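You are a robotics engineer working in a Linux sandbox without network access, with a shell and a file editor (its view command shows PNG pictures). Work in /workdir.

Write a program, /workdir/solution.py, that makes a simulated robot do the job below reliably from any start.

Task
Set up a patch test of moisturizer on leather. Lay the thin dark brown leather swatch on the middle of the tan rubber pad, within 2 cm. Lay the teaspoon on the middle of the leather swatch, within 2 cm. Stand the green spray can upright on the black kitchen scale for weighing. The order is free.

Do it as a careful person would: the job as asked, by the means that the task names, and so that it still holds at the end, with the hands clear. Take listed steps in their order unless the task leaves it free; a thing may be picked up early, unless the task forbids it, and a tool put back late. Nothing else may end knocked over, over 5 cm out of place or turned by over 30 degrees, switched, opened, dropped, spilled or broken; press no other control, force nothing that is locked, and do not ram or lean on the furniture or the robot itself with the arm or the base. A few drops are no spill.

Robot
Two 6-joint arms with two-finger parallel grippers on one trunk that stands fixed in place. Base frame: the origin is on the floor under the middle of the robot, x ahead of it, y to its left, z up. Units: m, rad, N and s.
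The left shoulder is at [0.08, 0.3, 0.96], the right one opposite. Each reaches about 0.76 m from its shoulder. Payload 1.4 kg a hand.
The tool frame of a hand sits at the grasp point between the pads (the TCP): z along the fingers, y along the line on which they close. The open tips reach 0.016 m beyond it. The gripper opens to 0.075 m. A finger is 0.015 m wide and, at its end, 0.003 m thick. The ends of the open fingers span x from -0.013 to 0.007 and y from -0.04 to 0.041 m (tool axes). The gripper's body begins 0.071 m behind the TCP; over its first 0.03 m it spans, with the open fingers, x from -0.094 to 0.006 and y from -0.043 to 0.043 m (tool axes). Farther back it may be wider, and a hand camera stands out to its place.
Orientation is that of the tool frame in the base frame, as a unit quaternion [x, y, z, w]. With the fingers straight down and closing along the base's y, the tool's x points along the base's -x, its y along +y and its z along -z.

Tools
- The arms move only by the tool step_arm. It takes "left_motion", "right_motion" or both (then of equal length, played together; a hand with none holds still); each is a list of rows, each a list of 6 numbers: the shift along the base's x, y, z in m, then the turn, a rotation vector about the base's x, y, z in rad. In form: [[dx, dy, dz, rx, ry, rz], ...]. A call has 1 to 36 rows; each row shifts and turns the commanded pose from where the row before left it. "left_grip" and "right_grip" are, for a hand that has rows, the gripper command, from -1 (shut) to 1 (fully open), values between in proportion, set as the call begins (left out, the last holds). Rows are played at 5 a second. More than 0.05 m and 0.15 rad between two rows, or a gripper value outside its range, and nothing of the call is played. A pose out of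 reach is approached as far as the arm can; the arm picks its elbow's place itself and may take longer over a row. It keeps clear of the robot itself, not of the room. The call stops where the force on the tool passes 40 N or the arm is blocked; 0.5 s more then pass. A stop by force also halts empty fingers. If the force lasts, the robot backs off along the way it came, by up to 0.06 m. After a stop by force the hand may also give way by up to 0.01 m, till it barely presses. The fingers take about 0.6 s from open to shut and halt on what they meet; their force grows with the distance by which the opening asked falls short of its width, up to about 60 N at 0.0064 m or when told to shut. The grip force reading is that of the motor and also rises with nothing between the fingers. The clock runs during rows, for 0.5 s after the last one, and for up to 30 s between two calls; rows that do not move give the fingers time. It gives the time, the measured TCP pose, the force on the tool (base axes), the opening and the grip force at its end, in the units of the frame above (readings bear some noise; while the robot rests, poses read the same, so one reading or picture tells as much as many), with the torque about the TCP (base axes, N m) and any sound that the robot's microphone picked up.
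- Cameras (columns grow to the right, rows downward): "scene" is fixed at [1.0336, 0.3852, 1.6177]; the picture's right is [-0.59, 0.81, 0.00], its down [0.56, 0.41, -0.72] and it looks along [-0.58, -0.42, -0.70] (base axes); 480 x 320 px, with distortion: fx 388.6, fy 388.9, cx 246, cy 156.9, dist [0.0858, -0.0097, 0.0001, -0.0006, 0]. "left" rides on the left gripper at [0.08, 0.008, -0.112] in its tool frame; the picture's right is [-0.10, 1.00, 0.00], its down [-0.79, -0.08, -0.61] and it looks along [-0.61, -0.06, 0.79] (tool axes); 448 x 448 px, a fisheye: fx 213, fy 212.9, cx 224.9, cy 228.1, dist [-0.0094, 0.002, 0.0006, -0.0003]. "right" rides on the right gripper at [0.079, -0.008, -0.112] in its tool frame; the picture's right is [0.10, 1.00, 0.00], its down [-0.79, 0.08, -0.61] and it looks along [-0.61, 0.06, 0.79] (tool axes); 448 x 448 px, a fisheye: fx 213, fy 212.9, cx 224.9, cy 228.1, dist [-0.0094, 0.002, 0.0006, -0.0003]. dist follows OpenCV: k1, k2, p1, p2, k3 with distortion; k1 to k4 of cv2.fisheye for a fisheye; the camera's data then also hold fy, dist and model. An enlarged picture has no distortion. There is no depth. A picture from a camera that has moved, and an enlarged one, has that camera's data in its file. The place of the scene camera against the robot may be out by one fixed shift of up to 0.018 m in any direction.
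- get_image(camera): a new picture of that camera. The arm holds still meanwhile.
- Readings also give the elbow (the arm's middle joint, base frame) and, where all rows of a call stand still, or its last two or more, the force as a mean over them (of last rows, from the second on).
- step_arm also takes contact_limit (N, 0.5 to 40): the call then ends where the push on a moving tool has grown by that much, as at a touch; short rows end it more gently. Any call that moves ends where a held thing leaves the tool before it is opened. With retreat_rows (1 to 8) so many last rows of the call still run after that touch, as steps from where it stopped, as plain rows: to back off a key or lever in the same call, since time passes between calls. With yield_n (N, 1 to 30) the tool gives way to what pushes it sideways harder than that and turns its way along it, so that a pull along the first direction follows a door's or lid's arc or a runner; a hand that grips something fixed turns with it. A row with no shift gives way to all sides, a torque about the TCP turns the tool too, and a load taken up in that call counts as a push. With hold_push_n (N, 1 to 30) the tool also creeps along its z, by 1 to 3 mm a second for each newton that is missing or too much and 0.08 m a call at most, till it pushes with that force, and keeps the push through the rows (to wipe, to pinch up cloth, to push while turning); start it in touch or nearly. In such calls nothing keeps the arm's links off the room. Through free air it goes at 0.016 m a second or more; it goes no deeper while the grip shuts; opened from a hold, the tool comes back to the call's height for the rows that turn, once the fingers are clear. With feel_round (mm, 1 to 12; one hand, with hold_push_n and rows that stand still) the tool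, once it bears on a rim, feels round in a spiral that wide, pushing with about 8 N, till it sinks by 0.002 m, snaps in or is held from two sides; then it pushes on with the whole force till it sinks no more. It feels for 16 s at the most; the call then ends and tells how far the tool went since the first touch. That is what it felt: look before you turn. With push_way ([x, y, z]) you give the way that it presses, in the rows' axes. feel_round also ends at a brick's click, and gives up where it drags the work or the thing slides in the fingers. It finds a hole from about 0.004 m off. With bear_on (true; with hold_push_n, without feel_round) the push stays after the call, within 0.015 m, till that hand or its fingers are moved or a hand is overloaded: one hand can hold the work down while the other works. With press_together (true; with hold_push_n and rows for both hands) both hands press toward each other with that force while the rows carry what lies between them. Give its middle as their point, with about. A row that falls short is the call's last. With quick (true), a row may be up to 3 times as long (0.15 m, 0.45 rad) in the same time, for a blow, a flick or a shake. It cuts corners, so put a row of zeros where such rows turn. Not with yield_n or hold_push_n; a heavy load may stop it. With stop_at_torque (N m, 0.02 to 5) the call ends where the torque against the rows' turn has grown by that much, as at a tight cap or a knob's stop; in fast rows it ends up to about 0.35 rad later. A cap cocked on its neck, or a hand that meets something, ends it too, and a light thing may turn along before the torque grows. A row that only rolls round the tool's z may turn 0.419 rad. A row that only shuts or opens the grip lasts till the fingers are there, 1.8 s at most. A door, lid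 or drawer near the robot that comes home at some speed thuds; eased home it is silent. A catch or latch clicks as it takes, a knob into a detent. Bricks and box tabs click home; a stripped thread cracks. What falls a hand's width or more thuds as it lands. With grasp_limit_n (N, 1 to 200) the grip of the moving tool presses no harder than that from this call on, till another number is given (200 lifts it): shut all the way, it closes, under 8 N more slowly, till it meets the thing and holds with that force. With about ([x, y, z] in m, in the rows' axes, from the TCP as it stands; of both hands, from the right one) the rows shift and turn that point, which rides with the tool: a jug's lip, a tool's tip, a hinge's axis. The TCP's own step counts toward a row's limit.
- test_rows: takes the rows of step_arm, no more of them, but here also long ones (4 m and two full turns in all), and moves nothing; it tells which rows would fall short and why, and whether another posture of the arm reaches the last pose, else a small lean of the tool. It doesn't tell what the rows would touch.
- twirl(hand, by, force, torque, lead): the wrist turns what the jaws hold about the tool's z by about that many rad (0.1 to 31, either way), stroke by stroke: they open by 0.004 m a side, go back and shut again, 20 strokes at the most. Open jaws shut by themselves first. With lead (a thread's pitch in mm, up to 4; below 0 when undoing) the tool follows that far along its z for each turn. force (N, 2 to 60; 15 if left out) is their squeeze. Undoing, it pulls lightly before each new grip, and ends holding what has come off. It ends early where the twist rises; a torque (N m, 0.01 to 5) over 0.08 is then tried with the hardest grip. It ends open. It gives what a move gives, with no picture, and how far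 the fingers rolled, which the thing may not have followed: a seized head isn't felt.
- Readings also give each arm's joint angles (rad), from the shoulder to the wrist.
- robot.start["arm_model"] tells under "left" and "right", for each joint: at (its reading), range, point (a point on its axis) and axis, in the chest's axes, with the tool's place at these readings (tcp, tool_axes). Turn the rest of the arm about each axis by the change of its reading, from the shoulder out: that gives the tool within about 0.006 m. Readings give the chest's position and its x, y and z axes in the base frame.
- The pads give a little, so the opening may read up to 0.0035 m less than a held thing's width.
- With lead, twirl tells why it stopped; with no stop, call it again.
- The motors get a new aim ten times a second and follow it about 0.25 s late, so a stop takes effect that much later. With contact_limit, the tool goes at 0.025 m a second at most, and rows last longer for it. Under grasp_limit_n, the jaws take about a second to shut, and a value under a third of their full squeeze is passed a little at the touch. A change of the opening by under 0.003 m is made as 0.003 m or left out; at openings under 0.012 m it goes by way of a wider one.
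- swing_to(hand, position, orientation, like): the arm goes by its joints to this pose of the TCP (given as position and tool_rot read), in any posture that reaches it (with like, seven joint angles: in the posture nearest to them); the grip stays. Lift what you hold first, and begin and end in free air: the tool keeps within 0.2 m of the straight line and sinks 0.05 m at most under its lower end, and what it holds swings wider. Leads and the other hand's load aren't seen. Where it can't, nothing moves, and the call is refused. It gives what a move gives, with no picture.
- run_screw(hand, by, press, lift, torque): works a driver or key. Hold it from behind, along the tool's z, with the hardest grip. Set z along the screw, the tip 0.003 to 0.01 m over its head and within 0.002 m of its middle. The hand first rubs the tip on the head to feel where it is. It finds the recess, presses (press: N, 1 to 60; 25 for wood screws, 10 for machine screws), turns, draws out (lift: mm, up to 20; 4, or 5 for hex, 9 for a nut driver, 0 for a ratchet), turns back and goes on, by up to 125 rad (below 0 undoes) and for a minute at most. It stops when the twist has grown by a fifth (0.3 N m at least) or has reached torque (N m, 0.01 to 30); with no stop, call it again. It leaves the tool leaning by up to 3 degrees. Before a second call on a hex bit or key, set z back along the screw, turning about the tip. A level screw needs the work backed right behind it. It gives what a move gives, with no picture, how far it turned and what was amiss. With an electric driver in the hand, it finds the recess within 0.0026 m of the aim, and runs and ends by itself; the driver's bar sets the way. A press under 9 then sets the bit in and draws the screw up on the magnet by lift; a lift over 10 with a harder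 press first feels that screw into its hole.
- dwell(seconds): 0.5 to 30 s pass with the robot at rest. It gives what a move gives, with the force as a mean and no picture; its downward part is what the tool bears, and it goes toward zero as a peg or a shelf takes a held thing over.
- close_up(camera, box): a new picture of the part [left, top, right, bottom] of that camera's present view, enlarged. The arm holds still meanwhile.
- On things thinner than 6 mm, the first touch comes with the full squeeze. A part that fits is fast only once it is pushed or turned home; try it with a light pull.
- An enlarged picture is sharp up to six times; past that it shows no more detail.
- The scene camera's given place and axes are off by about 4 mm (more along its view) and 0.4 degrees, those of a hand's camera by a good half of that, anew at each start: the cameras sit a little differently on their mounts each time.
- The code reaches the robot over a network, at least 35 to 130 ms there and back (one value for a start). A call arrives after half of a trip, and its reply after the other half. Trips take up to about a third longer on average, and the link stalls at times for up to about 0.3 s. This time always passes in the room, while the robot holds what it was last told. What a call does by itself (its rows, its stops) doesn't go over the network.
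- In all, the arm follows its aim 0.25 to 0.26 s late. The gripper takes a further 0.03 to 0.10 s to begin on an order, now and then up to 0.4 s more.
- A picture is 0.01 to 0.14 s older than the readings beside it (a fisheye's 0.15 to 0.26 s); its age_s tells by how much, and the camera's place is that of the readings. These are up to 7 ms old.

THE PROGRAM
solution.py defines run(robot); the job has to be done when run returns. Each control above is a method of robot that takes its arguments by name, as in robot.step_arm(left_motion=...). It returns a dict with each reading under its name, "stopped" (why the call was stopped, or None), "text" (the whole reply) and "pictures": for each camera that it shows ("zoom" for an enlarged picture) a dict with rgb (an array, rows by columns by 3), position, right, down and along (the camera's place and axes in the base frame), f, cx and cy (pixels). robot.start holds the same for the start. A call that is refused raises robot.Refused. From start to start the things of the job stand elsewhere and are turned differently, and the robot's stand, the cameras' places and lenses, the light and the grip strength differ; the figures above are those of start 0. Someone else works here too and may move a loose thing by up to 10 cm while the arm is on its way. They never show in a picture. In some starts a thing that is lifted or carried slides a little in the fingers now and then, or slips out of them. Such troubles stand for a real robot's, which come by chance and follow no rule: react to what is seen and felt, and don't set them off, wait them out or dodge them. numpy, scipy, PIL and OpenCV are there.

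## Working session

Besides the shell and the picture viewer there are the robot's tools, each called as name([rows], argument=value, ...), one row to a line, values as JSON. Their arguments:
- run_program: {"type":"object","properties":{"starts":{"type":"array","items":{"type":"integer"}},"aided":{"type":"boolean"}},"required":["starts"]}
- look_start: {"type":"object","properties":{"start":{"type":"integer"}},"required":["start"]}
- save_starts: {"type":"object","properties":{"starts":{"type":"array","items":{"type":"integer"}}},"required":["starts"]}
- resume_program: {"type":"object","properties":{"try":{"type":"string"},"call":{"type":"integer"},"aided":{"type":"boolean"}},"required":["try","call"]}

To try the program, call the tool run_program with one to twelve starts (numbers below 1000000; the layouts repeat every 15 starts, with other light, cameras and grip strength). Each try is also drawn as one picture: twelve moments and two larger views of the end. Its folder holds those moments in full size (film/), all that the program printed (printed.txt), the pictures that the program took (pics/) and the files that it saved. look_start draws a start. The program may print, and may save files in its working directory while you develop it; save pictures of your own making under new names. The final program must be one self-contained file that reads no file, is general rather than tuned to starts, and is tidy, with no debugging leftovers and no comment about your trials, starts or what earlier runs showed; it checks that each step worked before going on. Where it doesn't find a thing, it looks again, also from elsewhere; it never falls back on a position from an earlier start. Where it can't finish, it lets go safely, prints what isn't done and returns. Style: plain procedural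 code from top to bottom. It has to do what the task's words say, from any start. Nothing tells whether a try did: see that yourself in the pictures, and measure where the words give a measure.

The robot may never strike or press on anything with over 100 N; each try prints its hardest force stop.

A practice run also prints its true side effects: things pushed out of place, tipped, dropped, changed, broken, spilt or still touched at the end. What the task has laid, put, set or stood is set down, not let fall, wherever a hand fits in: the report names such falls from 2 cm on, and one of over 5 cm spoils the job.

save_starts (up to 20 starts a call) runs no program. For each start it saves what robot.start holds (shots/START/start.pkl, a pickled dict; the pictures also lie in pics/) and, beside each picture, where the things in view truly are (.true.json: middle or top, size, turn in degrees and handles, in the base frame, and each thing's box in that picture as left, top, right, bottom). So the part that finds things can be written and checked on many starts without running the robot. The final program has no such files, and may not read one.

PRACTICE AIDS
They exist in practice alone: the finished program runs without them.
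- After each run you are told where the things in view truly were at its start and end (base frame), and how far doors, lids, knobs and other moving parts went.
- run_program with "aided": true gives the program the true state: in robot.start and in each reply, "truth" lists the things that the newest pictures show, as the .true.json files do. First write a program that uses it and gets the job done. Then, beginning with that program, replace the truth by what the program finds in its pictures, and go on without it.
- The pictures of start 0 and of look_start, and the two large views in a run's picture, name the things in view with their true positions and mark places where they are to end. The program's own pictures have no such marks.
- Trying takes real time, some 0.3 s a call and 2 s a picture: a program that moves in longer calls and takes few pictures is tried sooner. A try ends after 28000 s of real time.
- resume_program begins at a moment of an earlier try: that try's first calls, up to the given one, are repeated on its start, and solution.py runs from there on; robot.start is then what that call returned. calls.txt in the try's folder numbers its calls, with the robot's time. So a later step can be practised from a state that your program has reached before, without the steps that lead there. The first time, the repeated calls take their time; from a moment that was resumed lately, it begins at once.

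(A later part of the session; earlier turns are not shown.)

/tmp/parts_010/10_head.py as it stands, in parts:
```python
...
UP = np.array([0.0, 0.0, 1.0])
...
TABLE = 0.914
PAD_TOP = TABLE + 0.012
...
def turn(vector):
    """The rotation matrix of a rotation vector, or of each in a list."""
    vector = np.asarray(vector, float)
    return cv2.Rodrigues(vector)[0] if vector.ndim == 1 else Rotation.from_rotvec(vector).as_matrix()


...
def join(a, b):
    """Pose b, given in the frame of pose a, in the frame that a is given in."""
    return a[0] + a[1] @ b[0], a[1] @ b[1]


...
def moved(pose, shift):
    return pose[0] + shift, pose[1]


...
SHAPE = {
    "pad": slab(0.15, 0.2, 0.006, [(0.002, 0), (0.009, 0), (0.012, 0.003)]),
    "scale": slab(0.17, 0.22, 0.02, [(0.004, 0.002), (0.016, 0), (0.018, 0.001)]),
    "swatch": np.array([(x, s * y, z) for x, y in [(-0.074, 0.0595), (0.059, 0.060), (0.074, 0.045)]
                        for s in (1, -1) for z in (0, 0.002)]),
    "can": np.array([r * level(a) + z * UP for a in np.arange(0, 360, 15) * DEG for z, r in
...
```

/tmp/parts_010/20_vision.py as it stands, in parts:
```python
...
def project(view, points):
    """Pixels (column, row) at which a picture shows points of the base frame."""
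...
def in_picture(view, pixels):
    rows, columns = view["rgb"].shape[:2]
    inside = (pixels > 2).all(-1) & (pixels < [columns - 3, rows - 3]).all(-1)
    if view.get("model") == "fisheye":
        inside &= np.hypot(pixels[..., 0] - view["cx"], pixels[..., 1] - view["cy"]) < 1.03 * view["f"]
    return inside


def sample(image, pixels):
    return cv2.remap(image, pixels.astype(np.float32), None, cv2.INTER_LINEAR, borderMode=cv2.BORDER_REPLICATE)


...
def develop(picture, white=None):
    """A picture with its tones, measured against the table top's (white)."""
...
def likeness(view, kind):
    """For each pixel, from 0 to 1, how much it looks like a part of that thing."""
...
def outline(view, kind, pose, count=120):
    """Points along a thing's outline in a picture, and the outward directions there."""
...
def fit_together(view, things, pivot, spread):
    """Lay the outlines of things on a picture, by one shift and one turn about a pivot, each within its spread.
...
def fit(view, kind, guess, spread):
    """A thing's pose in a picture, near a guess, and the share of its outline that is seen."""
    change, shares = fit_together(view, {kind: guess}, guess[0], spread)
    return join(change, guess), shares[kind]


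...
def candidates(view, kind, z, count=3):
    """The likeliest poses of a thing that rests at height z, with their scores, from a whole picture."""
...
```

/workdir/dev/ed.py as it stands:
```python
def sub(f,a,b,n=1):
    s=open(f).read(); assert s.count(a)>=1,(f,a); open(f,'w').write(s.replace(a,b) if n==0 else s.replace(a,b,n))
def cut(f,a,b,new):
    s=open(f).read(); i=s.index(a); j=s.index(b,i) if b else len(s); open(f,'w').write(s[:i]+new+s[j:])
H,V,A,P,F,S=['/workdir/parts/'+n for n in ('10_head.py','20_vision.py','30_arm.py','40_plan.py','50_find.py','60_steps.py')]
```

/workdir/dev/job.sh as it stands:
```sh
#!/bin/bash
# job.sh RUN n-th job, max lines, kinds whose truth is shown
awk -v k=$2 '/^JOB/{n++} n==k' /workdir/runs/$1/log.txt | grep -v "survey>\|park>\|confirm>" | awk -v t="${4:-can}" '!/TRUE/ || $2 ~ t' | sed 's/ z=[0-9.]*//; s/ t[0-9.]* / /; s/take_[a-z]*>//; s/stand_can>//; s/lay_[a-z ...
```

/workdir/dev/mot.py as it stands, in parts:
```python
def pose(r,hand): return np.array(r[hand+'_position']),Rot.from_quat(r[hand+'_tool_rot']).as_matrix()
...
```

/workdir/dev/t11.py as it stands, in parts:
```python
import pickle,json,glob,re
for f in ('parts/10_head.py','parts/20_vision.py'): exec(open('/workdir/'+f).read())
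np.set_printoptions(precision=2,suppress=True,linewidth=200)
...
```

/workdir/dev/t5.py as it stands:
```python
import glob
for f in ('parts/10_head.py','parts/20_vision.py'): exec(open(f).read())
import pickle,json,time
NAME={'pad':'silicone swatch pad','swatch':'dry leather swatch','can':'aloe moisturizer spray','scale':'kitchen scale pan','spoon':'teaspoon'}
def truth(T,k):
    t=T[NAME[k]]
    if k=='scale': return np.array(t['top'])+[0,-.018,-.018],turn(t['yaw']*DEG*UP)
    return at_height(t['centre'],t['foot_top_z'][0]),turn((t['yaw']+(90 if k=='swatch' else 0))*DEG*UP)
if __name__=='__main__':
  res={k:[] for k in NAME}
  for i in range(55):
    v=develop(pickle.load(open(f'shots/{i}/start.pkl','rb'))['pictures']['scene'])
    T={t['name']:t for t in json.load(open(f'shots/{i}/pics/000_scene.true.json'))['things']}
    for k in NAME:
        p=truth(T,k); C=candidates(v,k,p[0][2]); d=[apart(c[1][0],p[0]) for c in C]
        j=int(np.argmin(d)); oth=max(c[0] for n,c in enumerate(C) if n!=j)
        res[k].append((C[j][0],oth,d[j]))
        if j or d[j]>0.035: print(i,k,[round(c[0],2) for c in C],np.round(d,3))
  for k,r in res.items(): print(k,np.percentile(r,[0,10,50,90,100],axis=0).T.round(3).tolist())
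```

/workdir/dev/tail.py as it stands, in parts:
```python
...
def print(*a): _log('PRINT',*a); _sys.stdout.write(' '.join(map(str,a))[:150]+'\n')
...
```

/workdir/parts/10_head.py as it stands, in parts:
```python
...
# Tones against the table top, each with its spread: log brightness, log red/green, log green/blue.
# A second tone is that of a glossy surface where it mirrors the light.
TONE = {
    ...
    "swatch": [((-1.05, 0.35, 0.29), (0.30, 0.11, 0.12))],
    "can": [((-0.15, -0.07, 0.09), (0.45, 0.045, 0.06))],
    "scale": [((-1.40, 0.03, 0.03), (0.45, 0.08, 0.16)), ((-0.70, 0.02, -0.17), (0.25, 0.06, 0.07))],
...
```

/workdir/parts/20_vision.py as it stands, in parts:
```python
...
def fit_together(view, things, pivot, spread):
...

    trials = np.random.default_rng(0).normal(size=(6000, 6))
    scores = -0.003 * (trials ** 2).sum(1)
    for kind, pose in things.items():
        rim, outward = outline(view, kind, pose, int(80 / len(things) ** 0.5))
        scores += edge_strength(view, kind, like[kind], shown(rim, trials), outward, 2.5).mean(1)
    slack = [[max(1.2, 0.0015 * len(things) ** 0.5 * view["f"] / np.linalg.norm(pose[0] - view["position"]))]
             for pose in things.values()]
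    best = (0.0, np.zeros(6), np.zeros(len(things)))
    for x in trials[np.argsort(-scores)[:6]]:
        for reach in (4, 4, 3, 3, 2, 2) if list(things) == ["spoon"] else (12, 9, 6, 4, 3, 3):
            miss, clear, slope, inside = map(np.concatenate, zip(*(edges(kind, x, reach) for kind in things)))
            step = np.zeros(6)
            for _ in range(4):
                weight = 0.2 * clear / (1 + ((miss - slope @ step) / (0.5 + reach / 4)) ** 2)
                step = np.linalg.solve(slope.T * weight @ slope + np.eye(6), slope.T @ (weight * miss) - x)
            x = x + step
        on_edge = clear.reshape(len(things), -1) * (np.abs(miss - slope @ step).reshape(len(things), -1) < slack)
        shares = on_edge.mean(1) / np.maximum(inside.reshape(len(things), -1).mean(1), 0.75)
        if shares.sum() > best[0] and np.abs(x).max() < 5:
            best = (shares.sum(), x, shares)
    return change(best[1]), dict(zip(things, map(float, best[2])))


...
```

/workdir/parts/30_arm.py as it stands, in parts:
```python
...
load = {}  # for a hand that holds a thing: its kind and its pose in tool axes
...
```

View /workdir/dev/m.png

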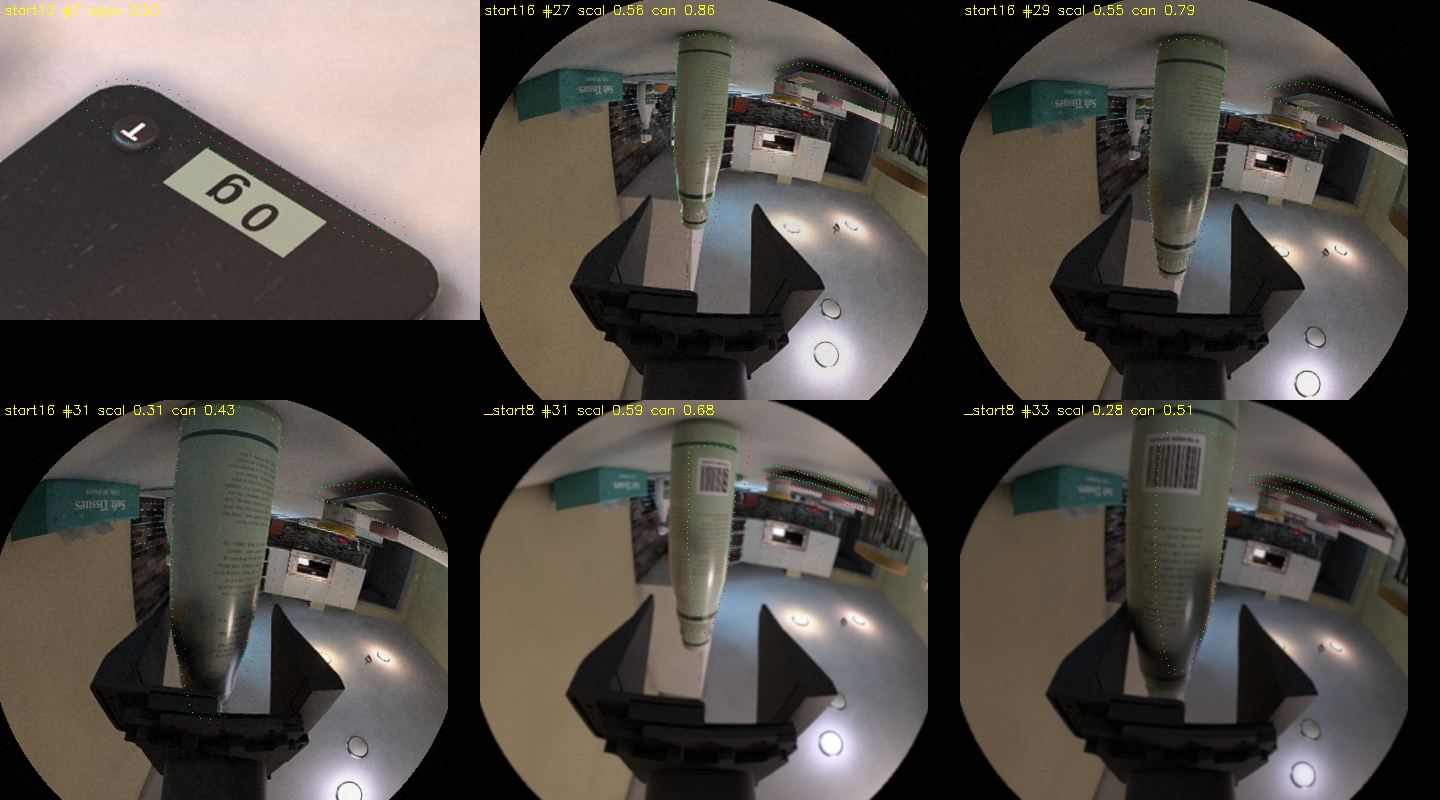

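```bash
cd /workdir; dev/job.sh 017_start9 2 26 can 150; echo; grep -c JOB runs/017_start15/log.txt; dev/job.sh 017_start15 2 60 "can|scale" 130 | tail -42
```

```text
JOB can {'pad': '[517 226 914]', 'scale': '[731 -19 914]', 'swatch': '[518 228 926]', 'pot': '[514 -78 914]', 'can': '[575 -307 914]', 'spoon': '[445 
c45 travel r n10 d=[173 45 -30] p=[477 -306 1056] F=[-0.1, -1.5, 2.4] gap=0.075/0.1 
  fit#27 hand locate_hand scale=0.56 can=0.92 at [361 -313 985] d=[-0 -1 2] rot=[-0.9  3.   2.3]
  fit#28 hand locate_hand can=0.83 at [571 -301 906] d=[-0 0 1] rot=[0.1 0.  0. ]
c47 move r n5 d=[46 4 -27] p=[516 -306 1026] F=[-3.3, 0.7, 2.0] gap=0.075/0.1 
c48 move r n2 d=[4 -1 6] p=[521 -307 1035] F=[-2.2, -0.6, -1.3] gap=0.075/0.0 
c49 move r n2 d=[-1 -0 -3] p=[520 -306 1032] F=[-1.6, 0.0, -1.2] gap=0.075/0.0 
  fit#29 hand locate_hand scale=0.55 can=0.86 at [401 -311 962] d=[-2 1 2] rot=[0.1 0.7 0.2]
  fit#30 hand locate_hand can=0.77 at [571 -306 909] d=[-2 0 -4] rot=[ 0.1  0.  -0. ]
c51 move r n2 d=[7 0 -4] p=[529 -307 1030] F=[-4.3, 0.7, 0.4] gap=0.075/0.0 
c52 move r n6 d=[46 -0 2] p=[575 -307 1036] F=[-3.8, 0.3, -0.4] gap=0.075/0.0 
c53 move r n2 d=[0 -0 -4] p=[576 -308 1032] F=[-5.0, 0.1, -0.2] gap=0.075/0.1 
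  fit#31 hand locate_hand scale=0.26 can=0.77 at [460 -309 962] d=[2 3 1] rot=[-0.3 -0.1  0.1]
  fit#32 hand locate_hand can=0.74 at [577 -304 916] d=[-0 -0 1] rot=[ 0.  0. -0.]
c55 move r n2 d=[1 4 2] p=[575 -309 1033] F=[-3.8, -1.1, -0.4] gap=0.075/0.0 
c56 grip r n7 d=[0 0 0] p=[576 -309 1033] F=[-4.0, -0.63, 0.34] gap=0.0508/56.5 
    TRUE can [0.569, -0.302, 1.01] -76.0 0 [0.914, 1.105]
c57 move r n4 d=[0 0 40] p=[571 -309 1036] F=[0.4, -0.6, -5.6] gap=0.0508/56.4 
    TRUE can [0.562, -0.301, 1.012] -76.0 6 [0.913, 1.11]
c58 move r n4 d=[5 -0 37] p=[582 -310 1088] F=[0.9, -0.1, -0.3] gap=0.0/35.0 stopped in row 4 (right hand): the held thing left the tool
    TRUE can [0.664, -0.309, 0.941] -95.0 91 [0.906, 0.976]
PRINT the can has slipped out of the right hand
c59  r n3 d=[0 0 0] p=[582 -310 1088] F=[1.43, -0.06, 0.38] gap=0.024/0.0 
    TRUE can [0.662, -0.309, 0.94] -95.0 90 [0.907, 0.973]
c60 withdraw>move r n7 d=[-65 2 22] p=[521 -308 1113] F=[2.8, -0.1, 0.5] gap=0.024/0.1 
c71 search>travel l n10 d=[-26 -165 -3] p=[275 176 1086] F=[-0.7, 1.7, -1.9] gap=0.075/0.1 

3
JOB can {'pad': '[527 104 914]', 'scale': '[746 -48 914]', 'swatch': '[537 111 926]', 'pot': '[612 -67 914]', 'can': '[668 -227 91
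c46 travel r n13 d=[267 110 -28] p=[568 -241 1057] F=[-0.5, -0.5, 2.4] gap=0.075/0.0 
  fit#27 hand locate_hand scale=0.72 can=0.80 at [443 -269 982] d=[-10 -9 -2] rot=[-0.5 -0.6  0.2]
  fit#28 hand locate_hand can=0.71 at [659 -236 914] d=[0 0 0] rot=[ 0.  0. -0.]
c48 move r n4 d=[35 -1 -26] p=[611 -231 1025] F=[-4.5, -0.2, 0.1] gap=0.075/0.2 
c49 move r n2 d=[2 -3 7] p=[614 -234 1030] F=[-4.5, -0.2, 0.2] gap=0.075/0.1 
  fit#29 hand locate_hand scale=0.69 can=0.85 at [501 -259 958] d=[3 -3 -0] rot=[0.2 0.3 0.2]
  fit#30 hand locate_hand can=0.72 at [671 -230 913] d=[0 0 0] rot=[0.  0.1 0. ]
c51 move r n2 d=[14 -2 2] p=[625 -233 1037] F=[-6.1, -0.2, -0.9] gap=0.075/0.0 
c52 move r n2 d=[-1 0 -5] p=[624 -234 1034] F=[-4.6, 0.2, 0.1] gap=0.075/0.1 
c53 move r n6 d=[44 6 -2] p=[667 -229 1032] F=[-4.5, -0.7, -0.4] gap=0.075/0.0 
  fit#31 hand locate_hand scale=0.51 can=0.73 at [551 -245 959] d=[0 3 -1] rot=[-0.1 -0.2  0.2]
  fit#32 hand locate_hand can=0.64 at [669 -224 913] d=[0 0 0] rot=[ 0.  0. -0.]
c55 move r n2 d=[1 5 -0] p=[668 -228 1031] F=[-5.0, -0.9, -0.1] gap=0.075/0.1 
c56 grip r n7 d=[0 0 0] p=[668 -228 1031] F=[-5.17, -1.12, 0.18] gap=0.051/60.2 
    TRUE can [0.666, -0.236, 1.01] 87.0 0 [0.914, 1.105]
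c57 move r n4 d=[0 0 40] p=[669 -227 1035] F=[-1.4, -1.0, -5.3] gap=0.051/60.1 
    TRUE can [0.666, -0.236, 1.011] 87.0 5 [0.914, 1.109]
c58 move r n4 d=[-1 -0 36] p=[670 -228 1077] F=[1.3, 0.0, 0.4] gap=0.0451/59.7 
    TRUE can [0.656, -0.237, 1.01] 87.0 1 [0.914, 1.106]
c59 travel r n13 d=[41 174 12] p=[710 -54 1102] F=[-9.7, -1.9, -4.7] gap=0.0445/55.1 
    TRUE can [0.69, -0.076, 1.031] 131.0 13 [0.932, 1.131]
    TRUE scale [0.746, -0.017, 0.932] -4.0 None None
PRINT the can has slid down in the fingers
  fit#33 hand rest_can>see_load can=0.57 at [709 -56 1092] d=[-1 -2 -10] rot=[-3.3  1.9  0. ]
  fit#34 zoom rest_can>see_load can=0.72 at [710 -57 1103] d=[-1 -3 0] rot=[-7.1  9.5  0. ]
c62 rest_can r n7 d=[-2 -3 0] p=[710 -52 1102] F=[3.7, 1.2, 0.0] gap=0.0445/55.1 
    TRUE can [0.702, -0.062, 1.028] 132.0 0 [0.932, 1.123]
c63 rest_can>lower r n2 d=[0 0 -4] p=[710 -53 1102] F=[0.4, 0.1, -0.4] gap=0.0445/54.9 
    TRUE can [0.702, -0.062, 1.028] 132.0 1 [0.932, 1.123]
c64 rest_can>lower r n2 d=[0 0 -4] p=[710 -53 1102] F=[4.5, 2.1, 1.5] gap=0.0445/54.4 
    TRUE can [0.702, -0.062, 1.028] 132.0 1 [0.932, 1.124]
c65 rest_can>lower r n2 d=[0 0 -4] p=[709 -53 1102] F=[4.5, 0.5, 0.5] gap=0.0445/54.4 
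    TRUE can [0.703, -0.062, 1.028] 132.0 2 [0.932, 1.125]
c66 rest_can>let_go r n3 d=[0 0 0] p=[710 -53 1103] F=[4.75, 1.37, 1.07] gap=0.075/0.0 
    TRUE can [0.705, -0.06, 1.028] 132.0 0 [0.932, 1.123]
c67 let_go>withdraw>move r n7 d=[-40 -49 6] p=[673 -103 1102] F=[5.0, 1.4, -0.6] gap=0.075/0.0 
    TRUE can [0.705, -0.06, 1.027] 132.0 0 [0.932, 1.123]
```

```bash
cd /workdir; cat > dev/t12.py <<'E'
import glob,pickle
for f in ('parts/10_head.py','parts/20_vision.py'): exec(open('/workdir/'+f).read())
D=[]
for p in sorted(glob.glob('runs/01[0-7]_*/fits.pkl')):
    try: F=pickle.load(open(p,'rb'))
    except Exception: continue
    n=0
    for i,f in enumerate(F):
        if f['who'].endswith('take_can>locate_hand') and f['spread'][3]>0.0041:
            if n<3: D.append(dict(f,run=p.split('/')[1],i=i))
            n+=1
pickle.dump(D,open('dev/can_views.pkl','wb'))
print(len(D)); 
import collections
print(collections.Counter(round(float(f['spread'][0]),4) for f in D))
first=[f for f in D if f['spread'][0]>0.01]
print([(f['run'],round(f['shares'].get('can',0),2)) for f in first])
ims=[]
for f in first[-24:]:
    v=develop(f['view']); l=likeness(v,'can'); a=v['rgb'][:260,120:330,::-1]; b=np.dstack([(l*255).astype(np.uint8)]*3)[:260,120:330]
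    im=np.hstack([a,b]).copy(); cv2.putText(im,f['run'],(4,250),0,.45,(0,255,255),1); ims.append(cv2.resize(im,None,fx=.75,fy=.75,interpolation=cv2.INTER_AREA))
while len(ims)%5: ims.append(ims[0]*0)
cv2.imwrite('dev/m.png',np.vstack([np.hstack(ims[i:i+5]) for i in range(0,len(ims),5)]))
E
python3 dev/t12.py
```

```text
54
Counter({0.012: 18, 0.0048: 18, 0.0024: 18})
[('010_start1', 0.92), ('010_start10', 0.91), ('010_start4', 0.73), ('010_start5', 0.87), ('010_start6', 0.86), ('010_start7', 0.86), ('017_start11', 0.94), ('017_start12', 0.83), ('017_start13', 0.82), ('017_start14', 0.69), ('017_start15', 0.8), ('017_start16', 0.86), ('017_start17', 0.96), ('017_start18', 0.95), ('017_start19', 0.88), ('017_start4', 0.76), ('017_start8', 0.68), ('017_start9', 0.92)]
```

View /workdir/dev/m.png

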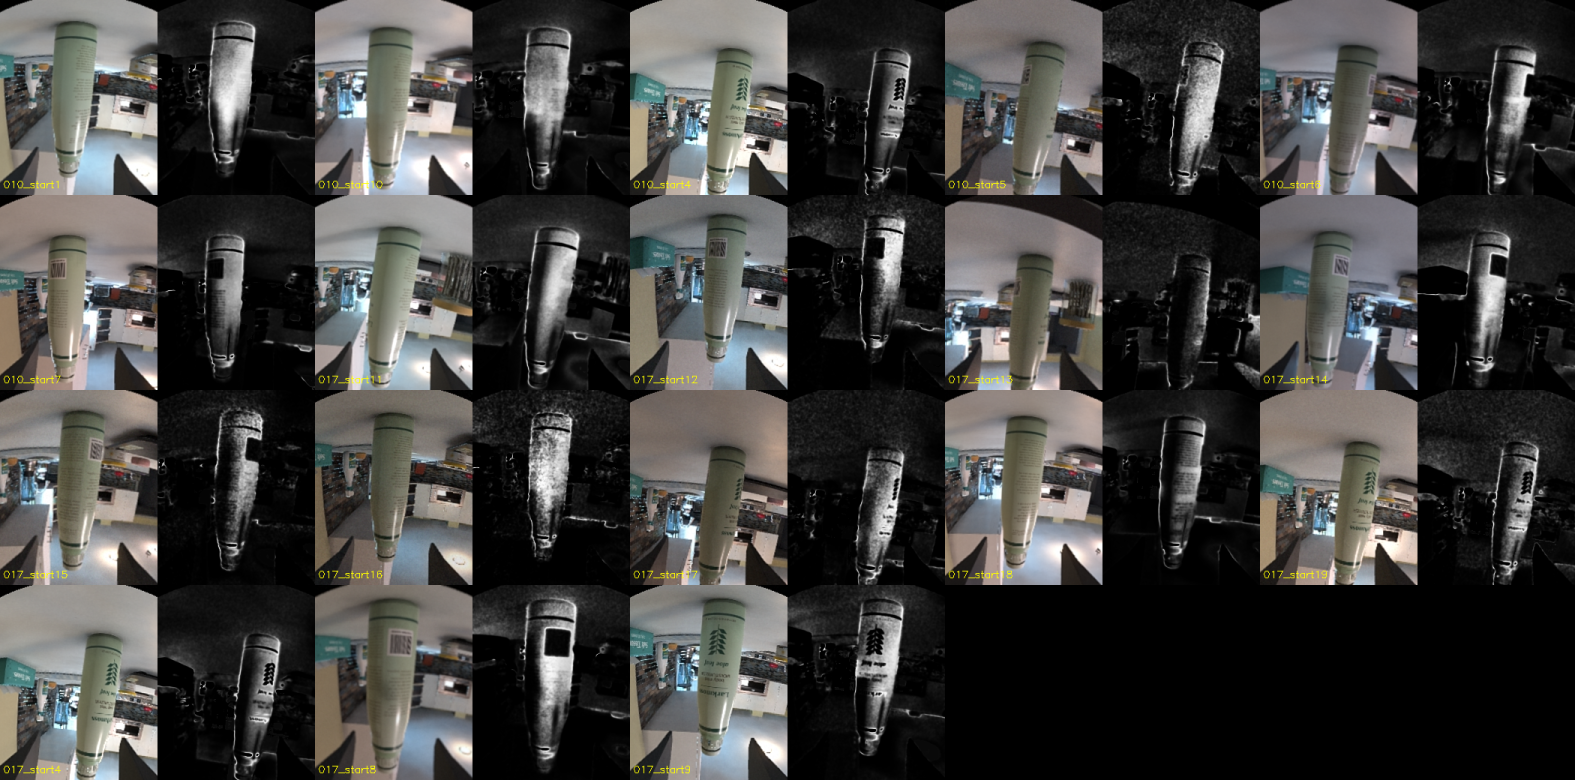

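```bash
cd /workdir; cat > dev/t13.py <<'E'
import glob,pickle
for f in ('parts/10_head.py','parts/20_vision.py'): exec(open('/workdir/'+f).read())
D=pickle.load(open('dev/can_views.pkl','rb'))
R=[]
for f in D:
    if f['run']=='017_start8': continue
    v=develop(f['view']); p=join(f['change'],f['things']['can'])
    ac=np.cross(p[0]-v['position'],UP); ac/=np.linalg.norm(ac)
    row=[]
    for zs in ((0.005,0.06),(0.06,0.12),(0.12,0.19)):
        pts=np.array([[p[0]+z*UP+s*ac for s in np.linspace(-.016,.016,7)] for z in np.linspace(*zs,12)])
        px=project(v,pts); t=sample(v['tone'],px)[in_picture(v,px)]
        row.append(np.median(t,0))
    R.append(row)
R=np.array(R)
for n in range(3):
  for k in range(3):
    print('view',n,'part',k,np.percentile(R[n::3,k],[0,50,100],axis=0).T.round(2).tolist())
E
python3 dev/t13.py
```

```text
view 0 part 0 [[-0.61, -0.36, -0.19], [-0.12, -0.06, -0.05], [0.11, 0.15, 0.21]]
view 0 part 1 [[-0.55, -0.27, -0.12], [-0.08, -0.04, -0.01], [0.1, 0.14, 0.21]]
view 0 part 2 [[-0.47, -0.17, 0.02], [-0.03, -0.01, 0.01], [0.05, 0.11, 0.18]]
view 1 part 0 [[-0.7, -0.35, -0.12], [-0.11, -0.07, -0.04], [0.11, 0.15, 0.21]]
view 1 part 1 [[-0.67, -0.44, -0.28], [-0.1, -0.05, -0.01], [0.08, 0.13, 0.24]]
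view 1 part 2 [[-0.67, -0.3, -0.13], [-0.03, -0.0, 0.02], [0.07, 0.11, 0.2]]
view 2 part 0 [[-0.69, -0.26, -0.02], [-0.16, -0.09, -0.01], [0.01, 0.12, 0.18]]
view 2 part 1 [[-0.72, -0.46, -0.05], [-0.11, -0.05, 0.04], [0.02, 0.13, 0.2]]
view 2 part 2 [[-1.46, -1.06, -0.67], [-0.05, -0.01, 0.12], [0.01, 0.13, 0.21]]
```

```bash
cd /workdir; nproc; cat > dev/t14.py <<'E'
"""robustness of hand fits against perturbed priors"""
import glob,pickle,sys,os
os.environ['OMP_NUM_THREADS']='1'; os.environ['OPENBLAS_NUM_THREADS']='1'
for f in ('parts/10_head.py','parts/20_vision.py'): exec(open('/workdir/'+f).read())
cv2.setNumThreads(1)
if len(sys.argv)>2: exec(open(sys.argv[2]).read())
from multiprocessing import Pool
KEY={'take_can':'can','take_swatch':'swatch','lay_swatch':'pad','take_spoon':'spoon','lay_spoon':'swatch'}
D=[]
for p in sorted(glob.glob('runs/010_*/fits.pkl')+glob.glob('runs/01[7-9]_*/fits.pkl')+glob.glob('runs/0[2-9]*/fits.pkl')):
    F=pickle.load(open(p,'rb')); seen=set()
    for i,f in enumerate(F):
        w=f['who'].split('>')
        if w[-1]=='locate_hand' and len(w)>1 and w[-2] in sys.argv[1].split(',') and f['spread'][0]>0.004 and (w[-2],f['spread'][0]) not in seen:
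            seen.add((w[-2],f['spread'][0])); D.append(dict(f,run=p.split('/')[1],i=i,step=w[-2]))
def one(n):
    f=D[n]; k=KEY[f['step']]; v=develop(f['view']); rng=np.random.default_rng(n); sp=np.array(f['spread'])
    ref={kk:join(f['change'],p) for kk,p in f['things'].items()}
    if f['run']=='017_start8' and k=='can':
        if sp[0]<0.01: return []
        ref=f['things']; c,s=fit_together(v,ref,f['pivot'],sp*.6); ref={kk:join(c,p) for kk,p in ref.items()}
    out=[]
    for t in range(10):
        x=rng.normal(size=6)*sp*0.9; R=turn(x[3:]); c0=(f['pivot']+x[:3]-R@f['pivot'],R)
        th={kk:join(c0,p) for kk,p in ref.items()}
        c,s=fit_together(v,th,f['pivot'],sp); q=join(c,th[k]); m=SHAPE[k].mean(0)
        out.append((f['step'],f['run'],f['i'],np.linalg.norm(q[0]+q[1]@m-ref[k][0]-ref[k][1]@m),s[k]))
    return out
if __name__=='__main__':
    with Pool() as P: R=[r for o in P.map(one,range(len(D))) for r in o]
    import collections
    for st in sys.argv[1].split(','):
        r=[x for x in R if x[0]==st]; e=np.array([x[3] for x in r]); s=np.array([x[4] for x in r]); bad=e>0.008
        print(st,len(r),'bad',bad.sum(),'bad shares',np.sort(s[bad]).round(2)[-8:],'good shares pct',np.percentile(s[~bad],[0,5,50]).round(2),'err',(np.percentile(e,[50,90])*1e3).round(1),dict(collections.Counter((x[1],x[2]) for x in r if x[3]>0.008)))
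E
time python3 dev/t14.py take_can,take_swatch,lay_swatch,take_spoon,lay_spoon
```

```text
2
take_can 350 bad 25 bad shares [0.76 0.83 0.83 0.84 0.84 0.84 0.84 0.84] good shares pct [0.54 0.71 0.84] err [0.7 4.5] {('010_start4', 27): 3, ('010_start6', 27): 7, ('017_start13', 41): 2, ('017_start13', 43): 1, ('017_start14', 29): 1, ('017_start4', 27): 1, ('017_start8', 31): 10}
take_swatch 200 bad 1 bad shares [0.57] good shares pct [0.34 0.46 0.62] err [0.3 1.6] {('017_start4', 8): 1}
lay_swatch 190 bad 6 bad shares [0.31 0.6  0.69 0.72 0.74 0.74] good shares pct [0.38 0.55 0.9 ] err [0.5 2.1] {('017_start12', 15): 1, ('017_start15', 15): 1, ('017_start8', 15): 4}
take_spoon 320 bad 24 bad shares [0.77 0.78 0.78 0.79 0.83 0.96 0.96 0.99] good shares pct [0.27 0.33 1.  ] err [0.5 4.2] {('010_start1', 44): 10, ('010_start6', 44): 7, ('010_start7', 43): 5, ('017_start14', 48): 2}
lay_spoon 160 bad 0 bad shares [] good shares pct [0.85 0.86 0.94] err [0.  0.1] {}
real	3m7.765s
user	5m56.444s
sys	0m0.791s
```

```bash
cd /workdir; python3 - <<'E'
exec(open('dev/ed.py').read())
sub(H,'''"can": [((-0.15, -0.07, 0.09), (0.45, 0.045, 0.06))],''','''"can": [((-0.15, -0.07, 0.09), (0.45, 0.045, 0.06)), ((-0.45, -0.04, 0.16), (0.4, 0.04, 0.06))],''')
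sub(H,'''# A second tone is that of a glossy surface where it mirrors the light.''','''# A second tone is that of a side in the shade, or of a glossy surface where it mirrors the light.''')
sub(V,'''    best = (0.0, np.zeros(6), np.zeros(len(things)))''','''    best = (-1.0, np.zeros(6), np.zeros(len(things)))''')
sub(V,'''        if shares.sum() > best[0] and np.abs(x).max() < 5:
            best = (shares.sum(), x, shares)''','''        if shares.sum() - 0.004 * x @ x > best[0] and np.abs(x).max() < 5:
            best = (shares.sum() - 0.004 * x @ x, x, shares)''')
s=open('dev/t14.py').read()
s=s.replace("dict(collections.Counter((x[1],x[2]) for x in r if x[3]>0.008))","{k:[(round(x[3]*1e3),round(x[4],2)) for x in r if x[3]>0.008 and (x[1],x[2])==k][:4] for k in {(x[1],x[2]) for x in r if x[3]>0.008}}")
open('dev/t14.py','w').write(s)
E
time python3 dev/t14.py take_can; python3 dev/t5.py
```

```text
take_can 350 bad 6 bad shares [0.73 0.84 0.88 0.88 0.88 0.89] good shares pct [0.67 0.82 0.89] err [2.1 5.3] {('010_start6', 27): [(19, 0.88), (19, 0.88), (18, 0.88), (18, 0.89)], ('017_start8', 31): [(50, 0.73)]}
2 can [0.46, 0.45, 0.39] [0.053 0.022 0.132]
7 can [0.36, 0.34, 0.31] [0.087 0.16  0.04 ]
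8 can [0.53, 0.51, 0.45] [0.036 0.065 0.119]
10 spoon [0.13, 0.13, 0.09] [0.483 0.019 0.768]
11 spoon [0.24, 0.19, 0.15] [0.32  0.225 0.652]
13 spoon [0.18, 0.15, 0.15] [0.615 0.259 0.009]
17 can [0.57, 0.51, 0.5] [0.046 0.117 0.026]
18 can [0.54, 0.49, 0.43] [0.04  0.054 0.129]
19 can [0.59, 0.53, 0.48] [0.054 0.028 0.128]
21 can [0.57, 0.5, 0.46] [0.063 0.144 0.02 ]
22 can [0.42, 0.39, 0.38] [0.121 0.038 0.071]
23 can [0.56, 0.52, 0.48] [0.044 0.045 0.128]
26 can [0.41, 0.38, 0.34] [0.089 0.016 0.17 ]
28 can [0.42, 0.31, 0.19] [0.045 0.032 0.118]
29 can [0.41, 0.36, 0.3] [0.058 0.019 0.132]
33 can [0.63, 0.5, 0.42] [0.048 0.034 0.117]
37 can [0.42, 0.41, 0.38] [0.081 0.111 0.156]
38 can [0.62, 0.59, 0.5] [0.053 0.019 0.099]
39 can [0.54, 0.48, 0.43] [0.037 0.064 0.114]
41 can [0.45, 0.44, 0.41] [0.12  0.046 0.03 ]
43 can [0.74, 0.57, 0.34] [0.61  0.028 0.047]
45 can [0.27, 0.26, 0.17] [0.037 0.057 0.134]
47 scale [0.22, 0.2, 0.19] [0.729 0.016 0.058]
48 can [0.54, 0.52, 0.44] [0.037 0.043 0.119]
49 spoon [0.34, 0.32, 0.32] [0.332 0.017 0.593]
50 can [0.53, 0.51, 0.45] [0.05  0.033 0.119]
51 can [0.58, 0.54, 0.52] [0.037 0.039 0.128]
52 can [0.49, 0.49, 0.45] [0.141 0.062 0.015]
54 can [0.55, 0.52, 0.44] [0.047 0.038 0.12 ]
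pad [[0.324, 0.615, 0.811, 0.851, 0.877], [0.248, 0.348, 0.378, 0.393, 0.397], [0.003, 0.007, 0.014, 0.022, 0.033]]
swatch [[0.073, 0.399, 0.506, 0.551, 0.593], [0.051, 0.207, 0.249, 0.267, 0.284], [0.0, 0.007, 0.015, 0.022, 0.029]]
can [[0.269, 0.388, 0.495, 0.57, 0.595], [0.13, 0.285, 0.446, 0.564, 0.737], [0.006, 0.013, 0.024, 0.038, 0.081]]
scale [[0.198, 0.27, 0.48, 0.611, 0.704], [0.136, 0.214, 0.265, 0.314, 0.331], [0.001, 0.006, 0.016, 0.024, 0.033]]
spoon [[0.125, 0.187, 0.388, 0.482, 0.524], [0.052, 0.075, 0.1, 0.158, 0.345], [0.004, 0.007, 0.015, 0.021, 0.225]]
real	0m40.330s
user	1m17.295s
sys	0m0.572s
```

```bash
cd /workdir; cat > dev/t15.py <<'E'
"""spoon verifier: shares of true fits against the best false fits"""
import glob,pickle,sys,os,re
os.environ['OMP_NUM_THREADS']='1'; os.environ['OPENBLAS_NUM_THREADS']='1'
for f in ('parts/10_head.py','parts/20_vision.py'): exec(open('/workdir/'+f).read())
cv2.setNumThreads(1)
if len(sys.argv)>1: exec(open(sys.argv[1]).read())
from multiprocessing import Pool
NEARBY=(0.008,0.008,0.008,0,0,0.06)
if not os.path.exists('dev/spoon_set.pkl'):
    POS=[];NEG=[];HAND=[]
    for p in sorted(glob.glob('runs/010_*/fits.pkl')+glob.glob('runs/017_*/fits.pkl')):
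        run=p.split('/')[1]; F=pickle.load(open(p,'rb')); 
        sp=[f for f in F if list(f['things'])==['spoon'] and f['view'].get('model') is None and f['shares']['spoon']>0.6]
        if run=='017_start13': NEG.append(('fixed',run,sp[0]['view'],sp[0]['things']['spoon']))
        elif sp: POS+=[(run,f['view'],join(f['change'],f['things']['spoon'])) for f in (sp[0],sp[-1])]
        HAND+=[(run,f['view'],join(f['change'],f['things']['spoon'])) for f in F if 'take_spoon' in f['who'] and f['spread'][0]==0.003][:3]
        for k in ('scale','pad','can','swatch'):
            f=[f for f in F if list(f['things'])==[k] and f['view'].get('model') is None][0]; NEG.append((k,run,f['view'],join(f['change'],f['things'][k])))
    pickle.dump((POS,NEG,HAND),open('dev/spoon_set.pkl','wb'))
POS,NEG,HAND=pickle.load(open('dev/spoon_set.pkl','rb'))
def dv(v): return develop(v,v['white'])
def pos(a): return fit(dv(a[1]),'spoon',moved(a[2],np.array([.004,-.003,0])),NEARBY)[1]
def hand(a): return fit(dv(a[1]),'spoon',a[2],(0.003, 0.003, 0.002, 0.004, 0.004, 0.01))[1]
def neg(a):
    v=dv(a[2])
    if a[0]=='fixed': return fit(v,'spoon',a[3],NEARBY)[1]
    return max(fit(v,'spoon',p,NEARBY)[1] for z in (TABLE,PAD_TOP) for s,p in candidates(v,'spoon',z,2))
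if __name__=='__main__':
    with Pool() as P:
        a=P.map(pos,POS); h=P.map(hand,HAND); b=P.map(neg,NEG)
    print('true',len(a),np.sort(a).round(2)[:12],np.median(a).round(2)); print('hand',len(h),sorted((round(s,2),n[0]) for s,n in zip(h,HAND))[:10],np.median(h).round(2))
    print('false',len(b),sorted([(round(s,2),n[0],n[1]) for s,n in zip(b,NEG)],reverse=True)[:10],np.median(b).round(2))
E
time python3 dev/t15.py
cat > /tmp/v1.py <<'E'
_dev=develop
def develop(p,w=None):
    v=_dev(p,w); t=v['tone']*np.float32([1,3,3])
    g=np.linalg.norm(np.roll(t,1,0)-np.roll(t,-1,0),axis=-1)
    v['grain']=cv2.medianBlur(np.uint8(np.minimum(g*500,255)),31)/np.float32(500); return v
def edge_strength(view, kind, like, pixels, outward, span):
    step = sample(view["tone"], pixels - span * outward) - sample(view["tone"], pixels + span * outward)
    step = np.linalg.norm(step * np.float32([1, 3, 3]), axis=-1)
    if kind == "spoon":
        step=np.maximum(step-1.5*sample(view['grain'],pixels+8*outward),0)
        beyond = sample(view["tone"], pixels + (span + 2) * outward) - sample(view["tone"], pixels + (3 * span + 2) * outward)
        weight = 1 / (1 + np.abs(beyond[..., 0]) / 0.25)
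    else:
        inner, outer = (sample(like, pixels + s * (span + 1.5) * outward) for s in (-1, 1))
        weight = (0.15 + 0.85 * np.sqrt(inner)) * (1 - 0.6 * outer)
    return step / (step + 0.15) * weight * in_picture(view, pixels)
E
time python3 dev/t15.py /tmp/v1.py
```

```text
true 38 [0.99 0.99 0.99 0.99 0.99 1.   1.   1.   1.   1.   1.   1.  ] 1.0
hand 48 [(0.22, '017_start17'), (0.28, '010_start7'), (0.3, '017_start14'), (0.49, '010_start1'), (0.61, '010_start6'), (0.68, '017_start14'), (0.85, '017_start11'), (0.85, '017_start15'), (0.87, '010_start7'), (0.88, '010_start10')] 0.98
false 81 [(1.03, 'pad', '010_start7'), (1.0, 'swatch', '017_start16'), (1.0, 'swatch', '017_start15'), (1.0, 'swatch', '010_start9'), (1.0, 'swatch', '010_start7'), (1.0, 'scale', '017_start4'), (1.0, 'scale', '010_start7'), (1.0, 'pad', '010_start10'), (0.99, 'swatch', '017_start9'), (0.99, 'swatch', '017_start8')] 0.95
true 38 [0.79 0.82 0.83 0.84 0.92 0.92 0.93 0.94 0.95 0.95 0.97 0.98] 0.99
hand 48 [(0.02, '010_start7'), (0.02, '017_start17'), (0.12, '017_start14'), (0.13, '010_start1'), (0.39, '010_start6'), (0.66, '017_start14'), (0.77, '010_start7'), (0.81, '010_start10'), (0.83, '017_start11'), (0.83, '017_start15')] 0.95
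false 81 [(0.98, 'pad', '010_start10'), (0.91, 'swatch', '017_start18'), (0.85, 'scale', '010_start8'), (0.85, 'pad', '017_start17'), (0.85, 'can', '017_start11'), (0.84, 'swatch', '017_start14'), (0.84, 'scale', '017_start8'), (0.83, 'swatch', '017_start19'), (0.83, 'swatch', '017_start17'), (0.83, 'swatch', '010_start10')] 0.72
real	2m28.710s
user	4m32.111s
sys	0m3.518s

real	2m38.489s
user	4m43.868s
sys	0m6.757s
```

```bash
cd /workdir; cat > /tmp/show.py <<'E'
import pickle
for f in ('parts/10_head.py','parts/20_vision.py'): exec(open('/workdir/'+f).read())
POS,NEG,HAND=pickle.load(open('dev/spoon_set.pkl','rb'))
def strip(v,p):
    x,y=np.meshgrid(np.arange(-.09,.09,.0006),np.arange(-.03,.03,.0006))
    z=np.interp(x,[-.069,-.046,-.026,-.002,.017,.023,.03],[.002,.002,.005,.01,.013,.012,.01])
    return sample(v['rgb'],project(v,np.dstack([x,y,z])@p[1].T+p[0]))[...,::-1].copy()
ims=[]
for r,v,p in POS[::2]+POS[1::6]+[h for h in HAND if h[0] in('017_start17','010_start7','017_start14','010_start1','010_start6')]+HAND[-9:]:
    im=strip(v,p); cv2.putText(im,r+(' hand' if v.get('model') else ''),(2,10),0,.38,(0,0,255),1); ims.append(im)
while len(ims)%5: ims.append(ims[0]*0)
cv2.imwrite('dev/m.png',np.vstack([np.hstack(ims[i:i+5]) for i in range(0,len(ims),5)]))
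E
python3 /tmp/show.py
```

```text
(no output)
```

View /workdir/dev/m.png

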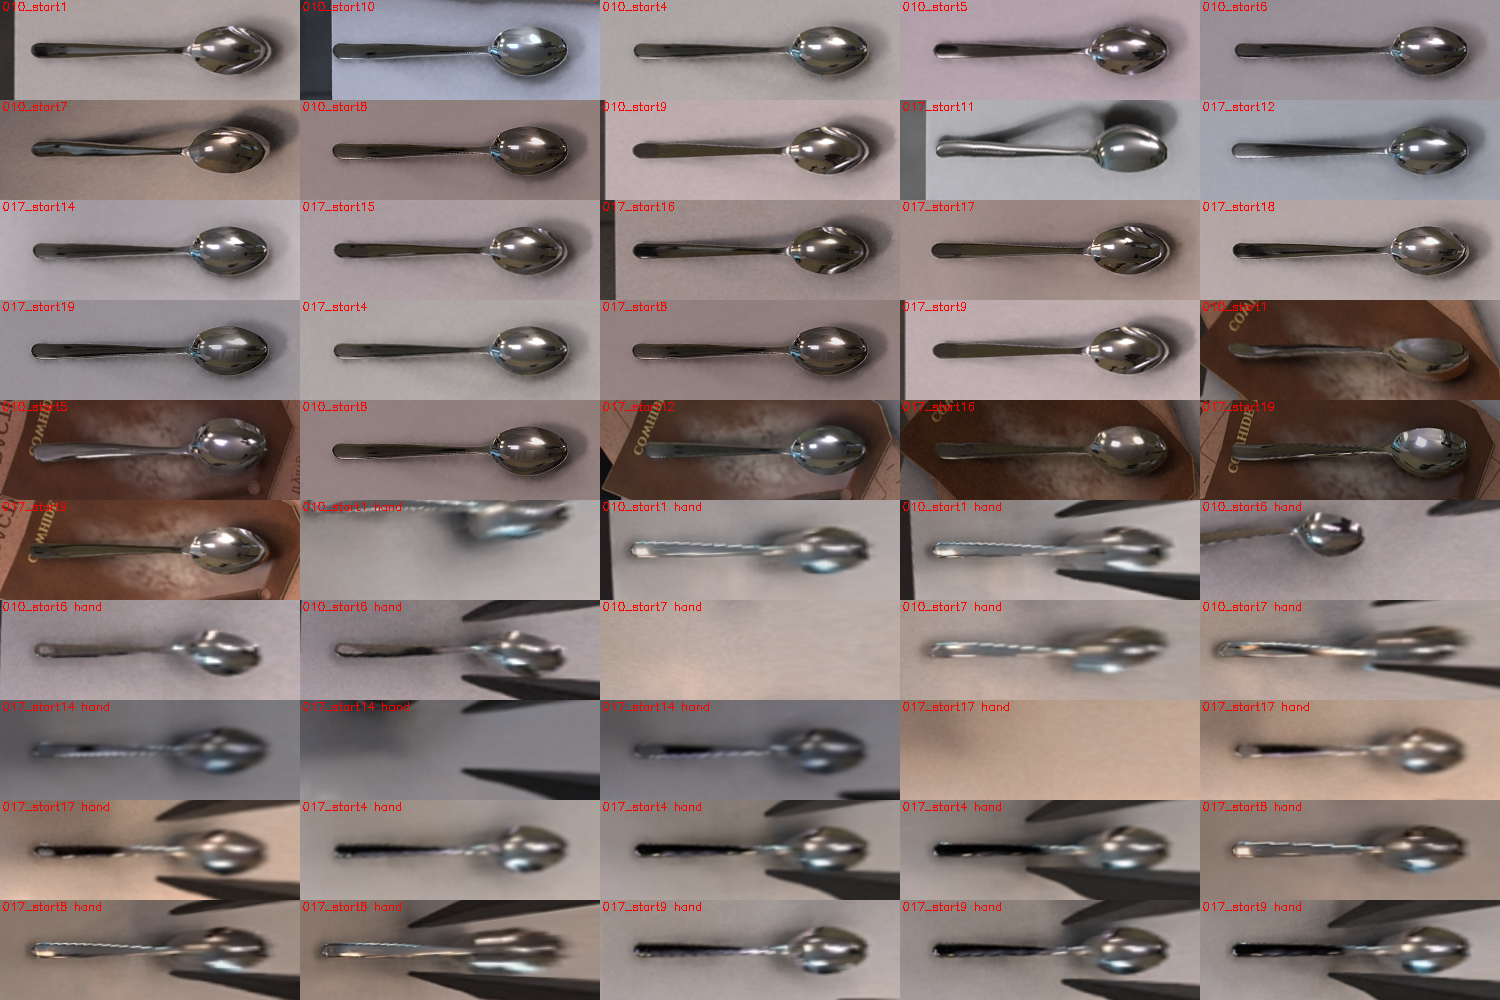

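```bash
cd /workdir; cat > /tmp/cache.py <<'E'
import sys; sys.argv=sys.argv[:1]
exec(open('dev/t15.py').read().split("if __name__")[0])
def negs(a):
    v=dv(a[2])
    G=[a[3]] if a[0]=='fixed' else [p for z in (TABLE,PAD_TOP) for s,p in candidates(v,'spoon',z,2)]
    return [fit(v,'spoon',p,NEARBY) for p in G]
with Pool() as P: b=P.map(negs,NEG)
pickle.dump(b,open('dev/spoon_neg.pkl','wb'))
E
python3 /tmp/cache.py
cat > dev/t16.py <<'E'
import sys; sys.argv=sys.argv[:1]
exec(open('/workdir/dev/t15.py').read().split("if __name__")[0])
b=pickle.load(open('dev/spoon_neg.pkl','rb'))
P_=[(r,dv(v),p) for r,v,p in POS]; H_=[(r,dv(v),p) for r,v,p in HAND if hand((r,v,p))>0.7]; N_=[(a[0]+a[1],dv(a[2]),[p for p,s in f]) for a,f in zip(NEG,b)]
def report(f):
    a=sorted((round(f(v,p),2),r[4:]) for r,v,p in P_); h=sorted((round(f(v,p),2),r[4:]) for r,v,p in H_); n=sorted(((round(max(f(v,p) for p in ps),2),r) for r,v,ps in N_),reverse=True)
    print(' true',[x[0] for x in a[:8]],a[len(a)//2][0],'| hand',[x[0] for x in h[:6]],h[len(h)//2][0],'| false',[x[0] for x in n[:8]],n[len(n)//2][0], [x for x in n if 'fixed' in x[1]][0][0])
def mk(inn,out,far,base,k,agg):
    def f(view,pose):
        rim,outward=outline(view,'spoon',pose)
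        px=project(view,rim); mm=0.001*view['f']/np.linalg.norm(pose[0]-view['position'])
        t=lambda d: sample(view['tone'],(px+d*max(mm,.8)*outward)[None])[0]*[1,3,3]
        c=np.max([np.linalg.norm(t(-i)-t(out),axis=1) for i in inn],0); fl=np.linalg.norm(t(out)-t(far),axis=1)
        good=(c>base+k*fl)&in_picture(view,px)
        loc=(rim-pose[0])@pose[1]; parts=[good[((loc[:,0]>0.02)==a)&((loc[:,1]>0)==s)].mean() for a in(0,1) for s in (0,1)]
        return float({'mean':np.mean(parts),'min':min(parts),'geo':np.prod(parts)**.25}[agg])
    return f
if __name__=='__main__':
  for inn,out,far,base,k,agg in itertools.product([(1,),(.7,1.8)],[1.5],[4],[.1,.2],[1,2],['geo']):
    print(inn,out,far,base,k,agg,end=''); report(mk(inn,out,far,base,k,agg))
E
python3 dev/t16.py
```

```text
(1,) 1.5 4 0.1 1 geo true [0.59, 0.61, 0.62, 0.65, 0.67, 0.68, 0.68, 0.72] 0.87 | hand [0.41, 0.54, 0.65, 0.66, 0.68, 0.69] 0.81 | false [0.9, 0.73, 0.64, 0.63, 0.62, 0.62, 0.61, 0.59] 0.41 0.39
(1,) 1.5 4 0.1 2 geo true [0.0, 0.0, 0.4, 0.43, 0.45, 0.46, 0.48, 0.49] 0.67 | hand [0.0, 0.4, 0.45, 0.46, 0.48, 0.5] 0.64 | false [0.79, 0.5, 0.48, 0.48, 0.48, 0.47, 0.46, 0.46] 0.28 0.34
(1,) 1.5 4 0.2 1 geo true [0.49, 0.5, 0.5, 0.51, 0.51, 0.62, 0.63, 0.64] 0.77 | hand [0.0, 0.32, 0.33, 0.36, 0.39, 0.42] 0.63 | false [0.82, 0.55, 0.54, 0.52, 0.51, 0.46, 0.45, 0.45] 0.28 0.37
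(1,) 1.5 4 0.2 2 geo true [0.0, 0.0, 0.27, 0.29, 0.31, 0.33, 0.35, 0.38] 0.56 | hand [0.0, 0.19, 0.24, 0.27, 0.29, 0.29] 0.49 | false [0.64, 0.42, 0.4, 0.39, 0.39, 0.37, 0.36, 0.36] 0.2 0.32
(0.7, 1.8) 1.5 4 0.1 1 geo true [0.63, 0.68, 0.73, 0.76, 0.77, 0.77, 0.78, 0.79] 0.93 | hand [0.62, 0.68, 0.77, 0.78, 0.79, 0.81] 0.92 | false [0.95, 0.81, 0.8, 0.78, 0.76, 0.73, 0.73, 0.71] 0.54 0.42
(0.7, 1.8) 1.5 4 0.1 2 geo true [0.0, 0.4, 0.5, 0.55, 0.56, 0.56, 0.57, 0.57] 0.81 | hand [0.44, 0.51, 0.56, 0.6, 0.63, 0.64] 0.78 | false [0.87, 0.69, 0.66, 0.65, 0.65, 0.62, 0.59, 0.55] 0.38 0.38
(0.7, 1.8) 1.5 4 0.2 1 geo true [0.55, 0.63, 0.63, 0.64, 0.66, 0.67, 0.69, 0.73] 0.89 | hand [0.39, 0.45, 0.49, 0.49, 0.56, 0.61] 0.79 | false [0.91, 0.76, 0.67, 0.66, 0.65, 0.65, 0.62, 0.59] 0.39 0.38
(0.7, 1.8) 1.5 4 0.2 2 geo true [0.0, 0.0, 0.38, 0.41, 0.45, 0.47, 0.48, 0.5] 0.72 | hand [0.32, 0.35, 0.36, 0.37, 0.41, 0.49] 0.62 | false [0.76, 0.61, 0.58, 0.55, 0.53, 0.53, 0.48, 0.46] 0.27 0.36
```

```bash
cd /workdir; cat > /tmp/show2.py <<'E'
exec(open('/workdir/dev/t16.py').read().split("if __name__=='__main__':\n  for")[0].replace("H_=[(r,dv(v),p) for r,v,p in HAND if hand((r,v,p))>0.7]","H_=[]"))
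def strip(v,p):
    x,y=np.meshgrid(np.arange(-.09,.09,.0006),np.arange(-.03,.03,.0006))
    z=np.interp(x,[-.069,-.046,-.026,-.002,.017,.023,.03],[.002,.002,.005,.01,.013,.012,.01])
    return sample(v['rgb'],project(v,np.dstack([x,y,z])@p[1].T+p[0]))[...,::-1].copy()
f=mk((1,),1.5,4,.1,1,'geo'); L=sorted([(f(v,p),r,v,p) for r,v,ps in N_ for p in ps],key=lambda a:-a[0])[:20]+sorted([(f(v,p),r,v,p) for r,v,p in P_],key=lambda a:a[0])[:5]
ims=[]
for s,r,v,p in L:
    im=strip(v,p); cv2.putText(im,f'{r} {s:.2f}',(2,10),0,.38,(0,0,255),1); ims.append(im)
cv2.imwrite('dev/m.png',np.vstack([np.hstack(ims[i:i+5]) for i in range(0,len(ims),5)]))
E
python3 /tmp/show2.py
```

```text
(no output)
```

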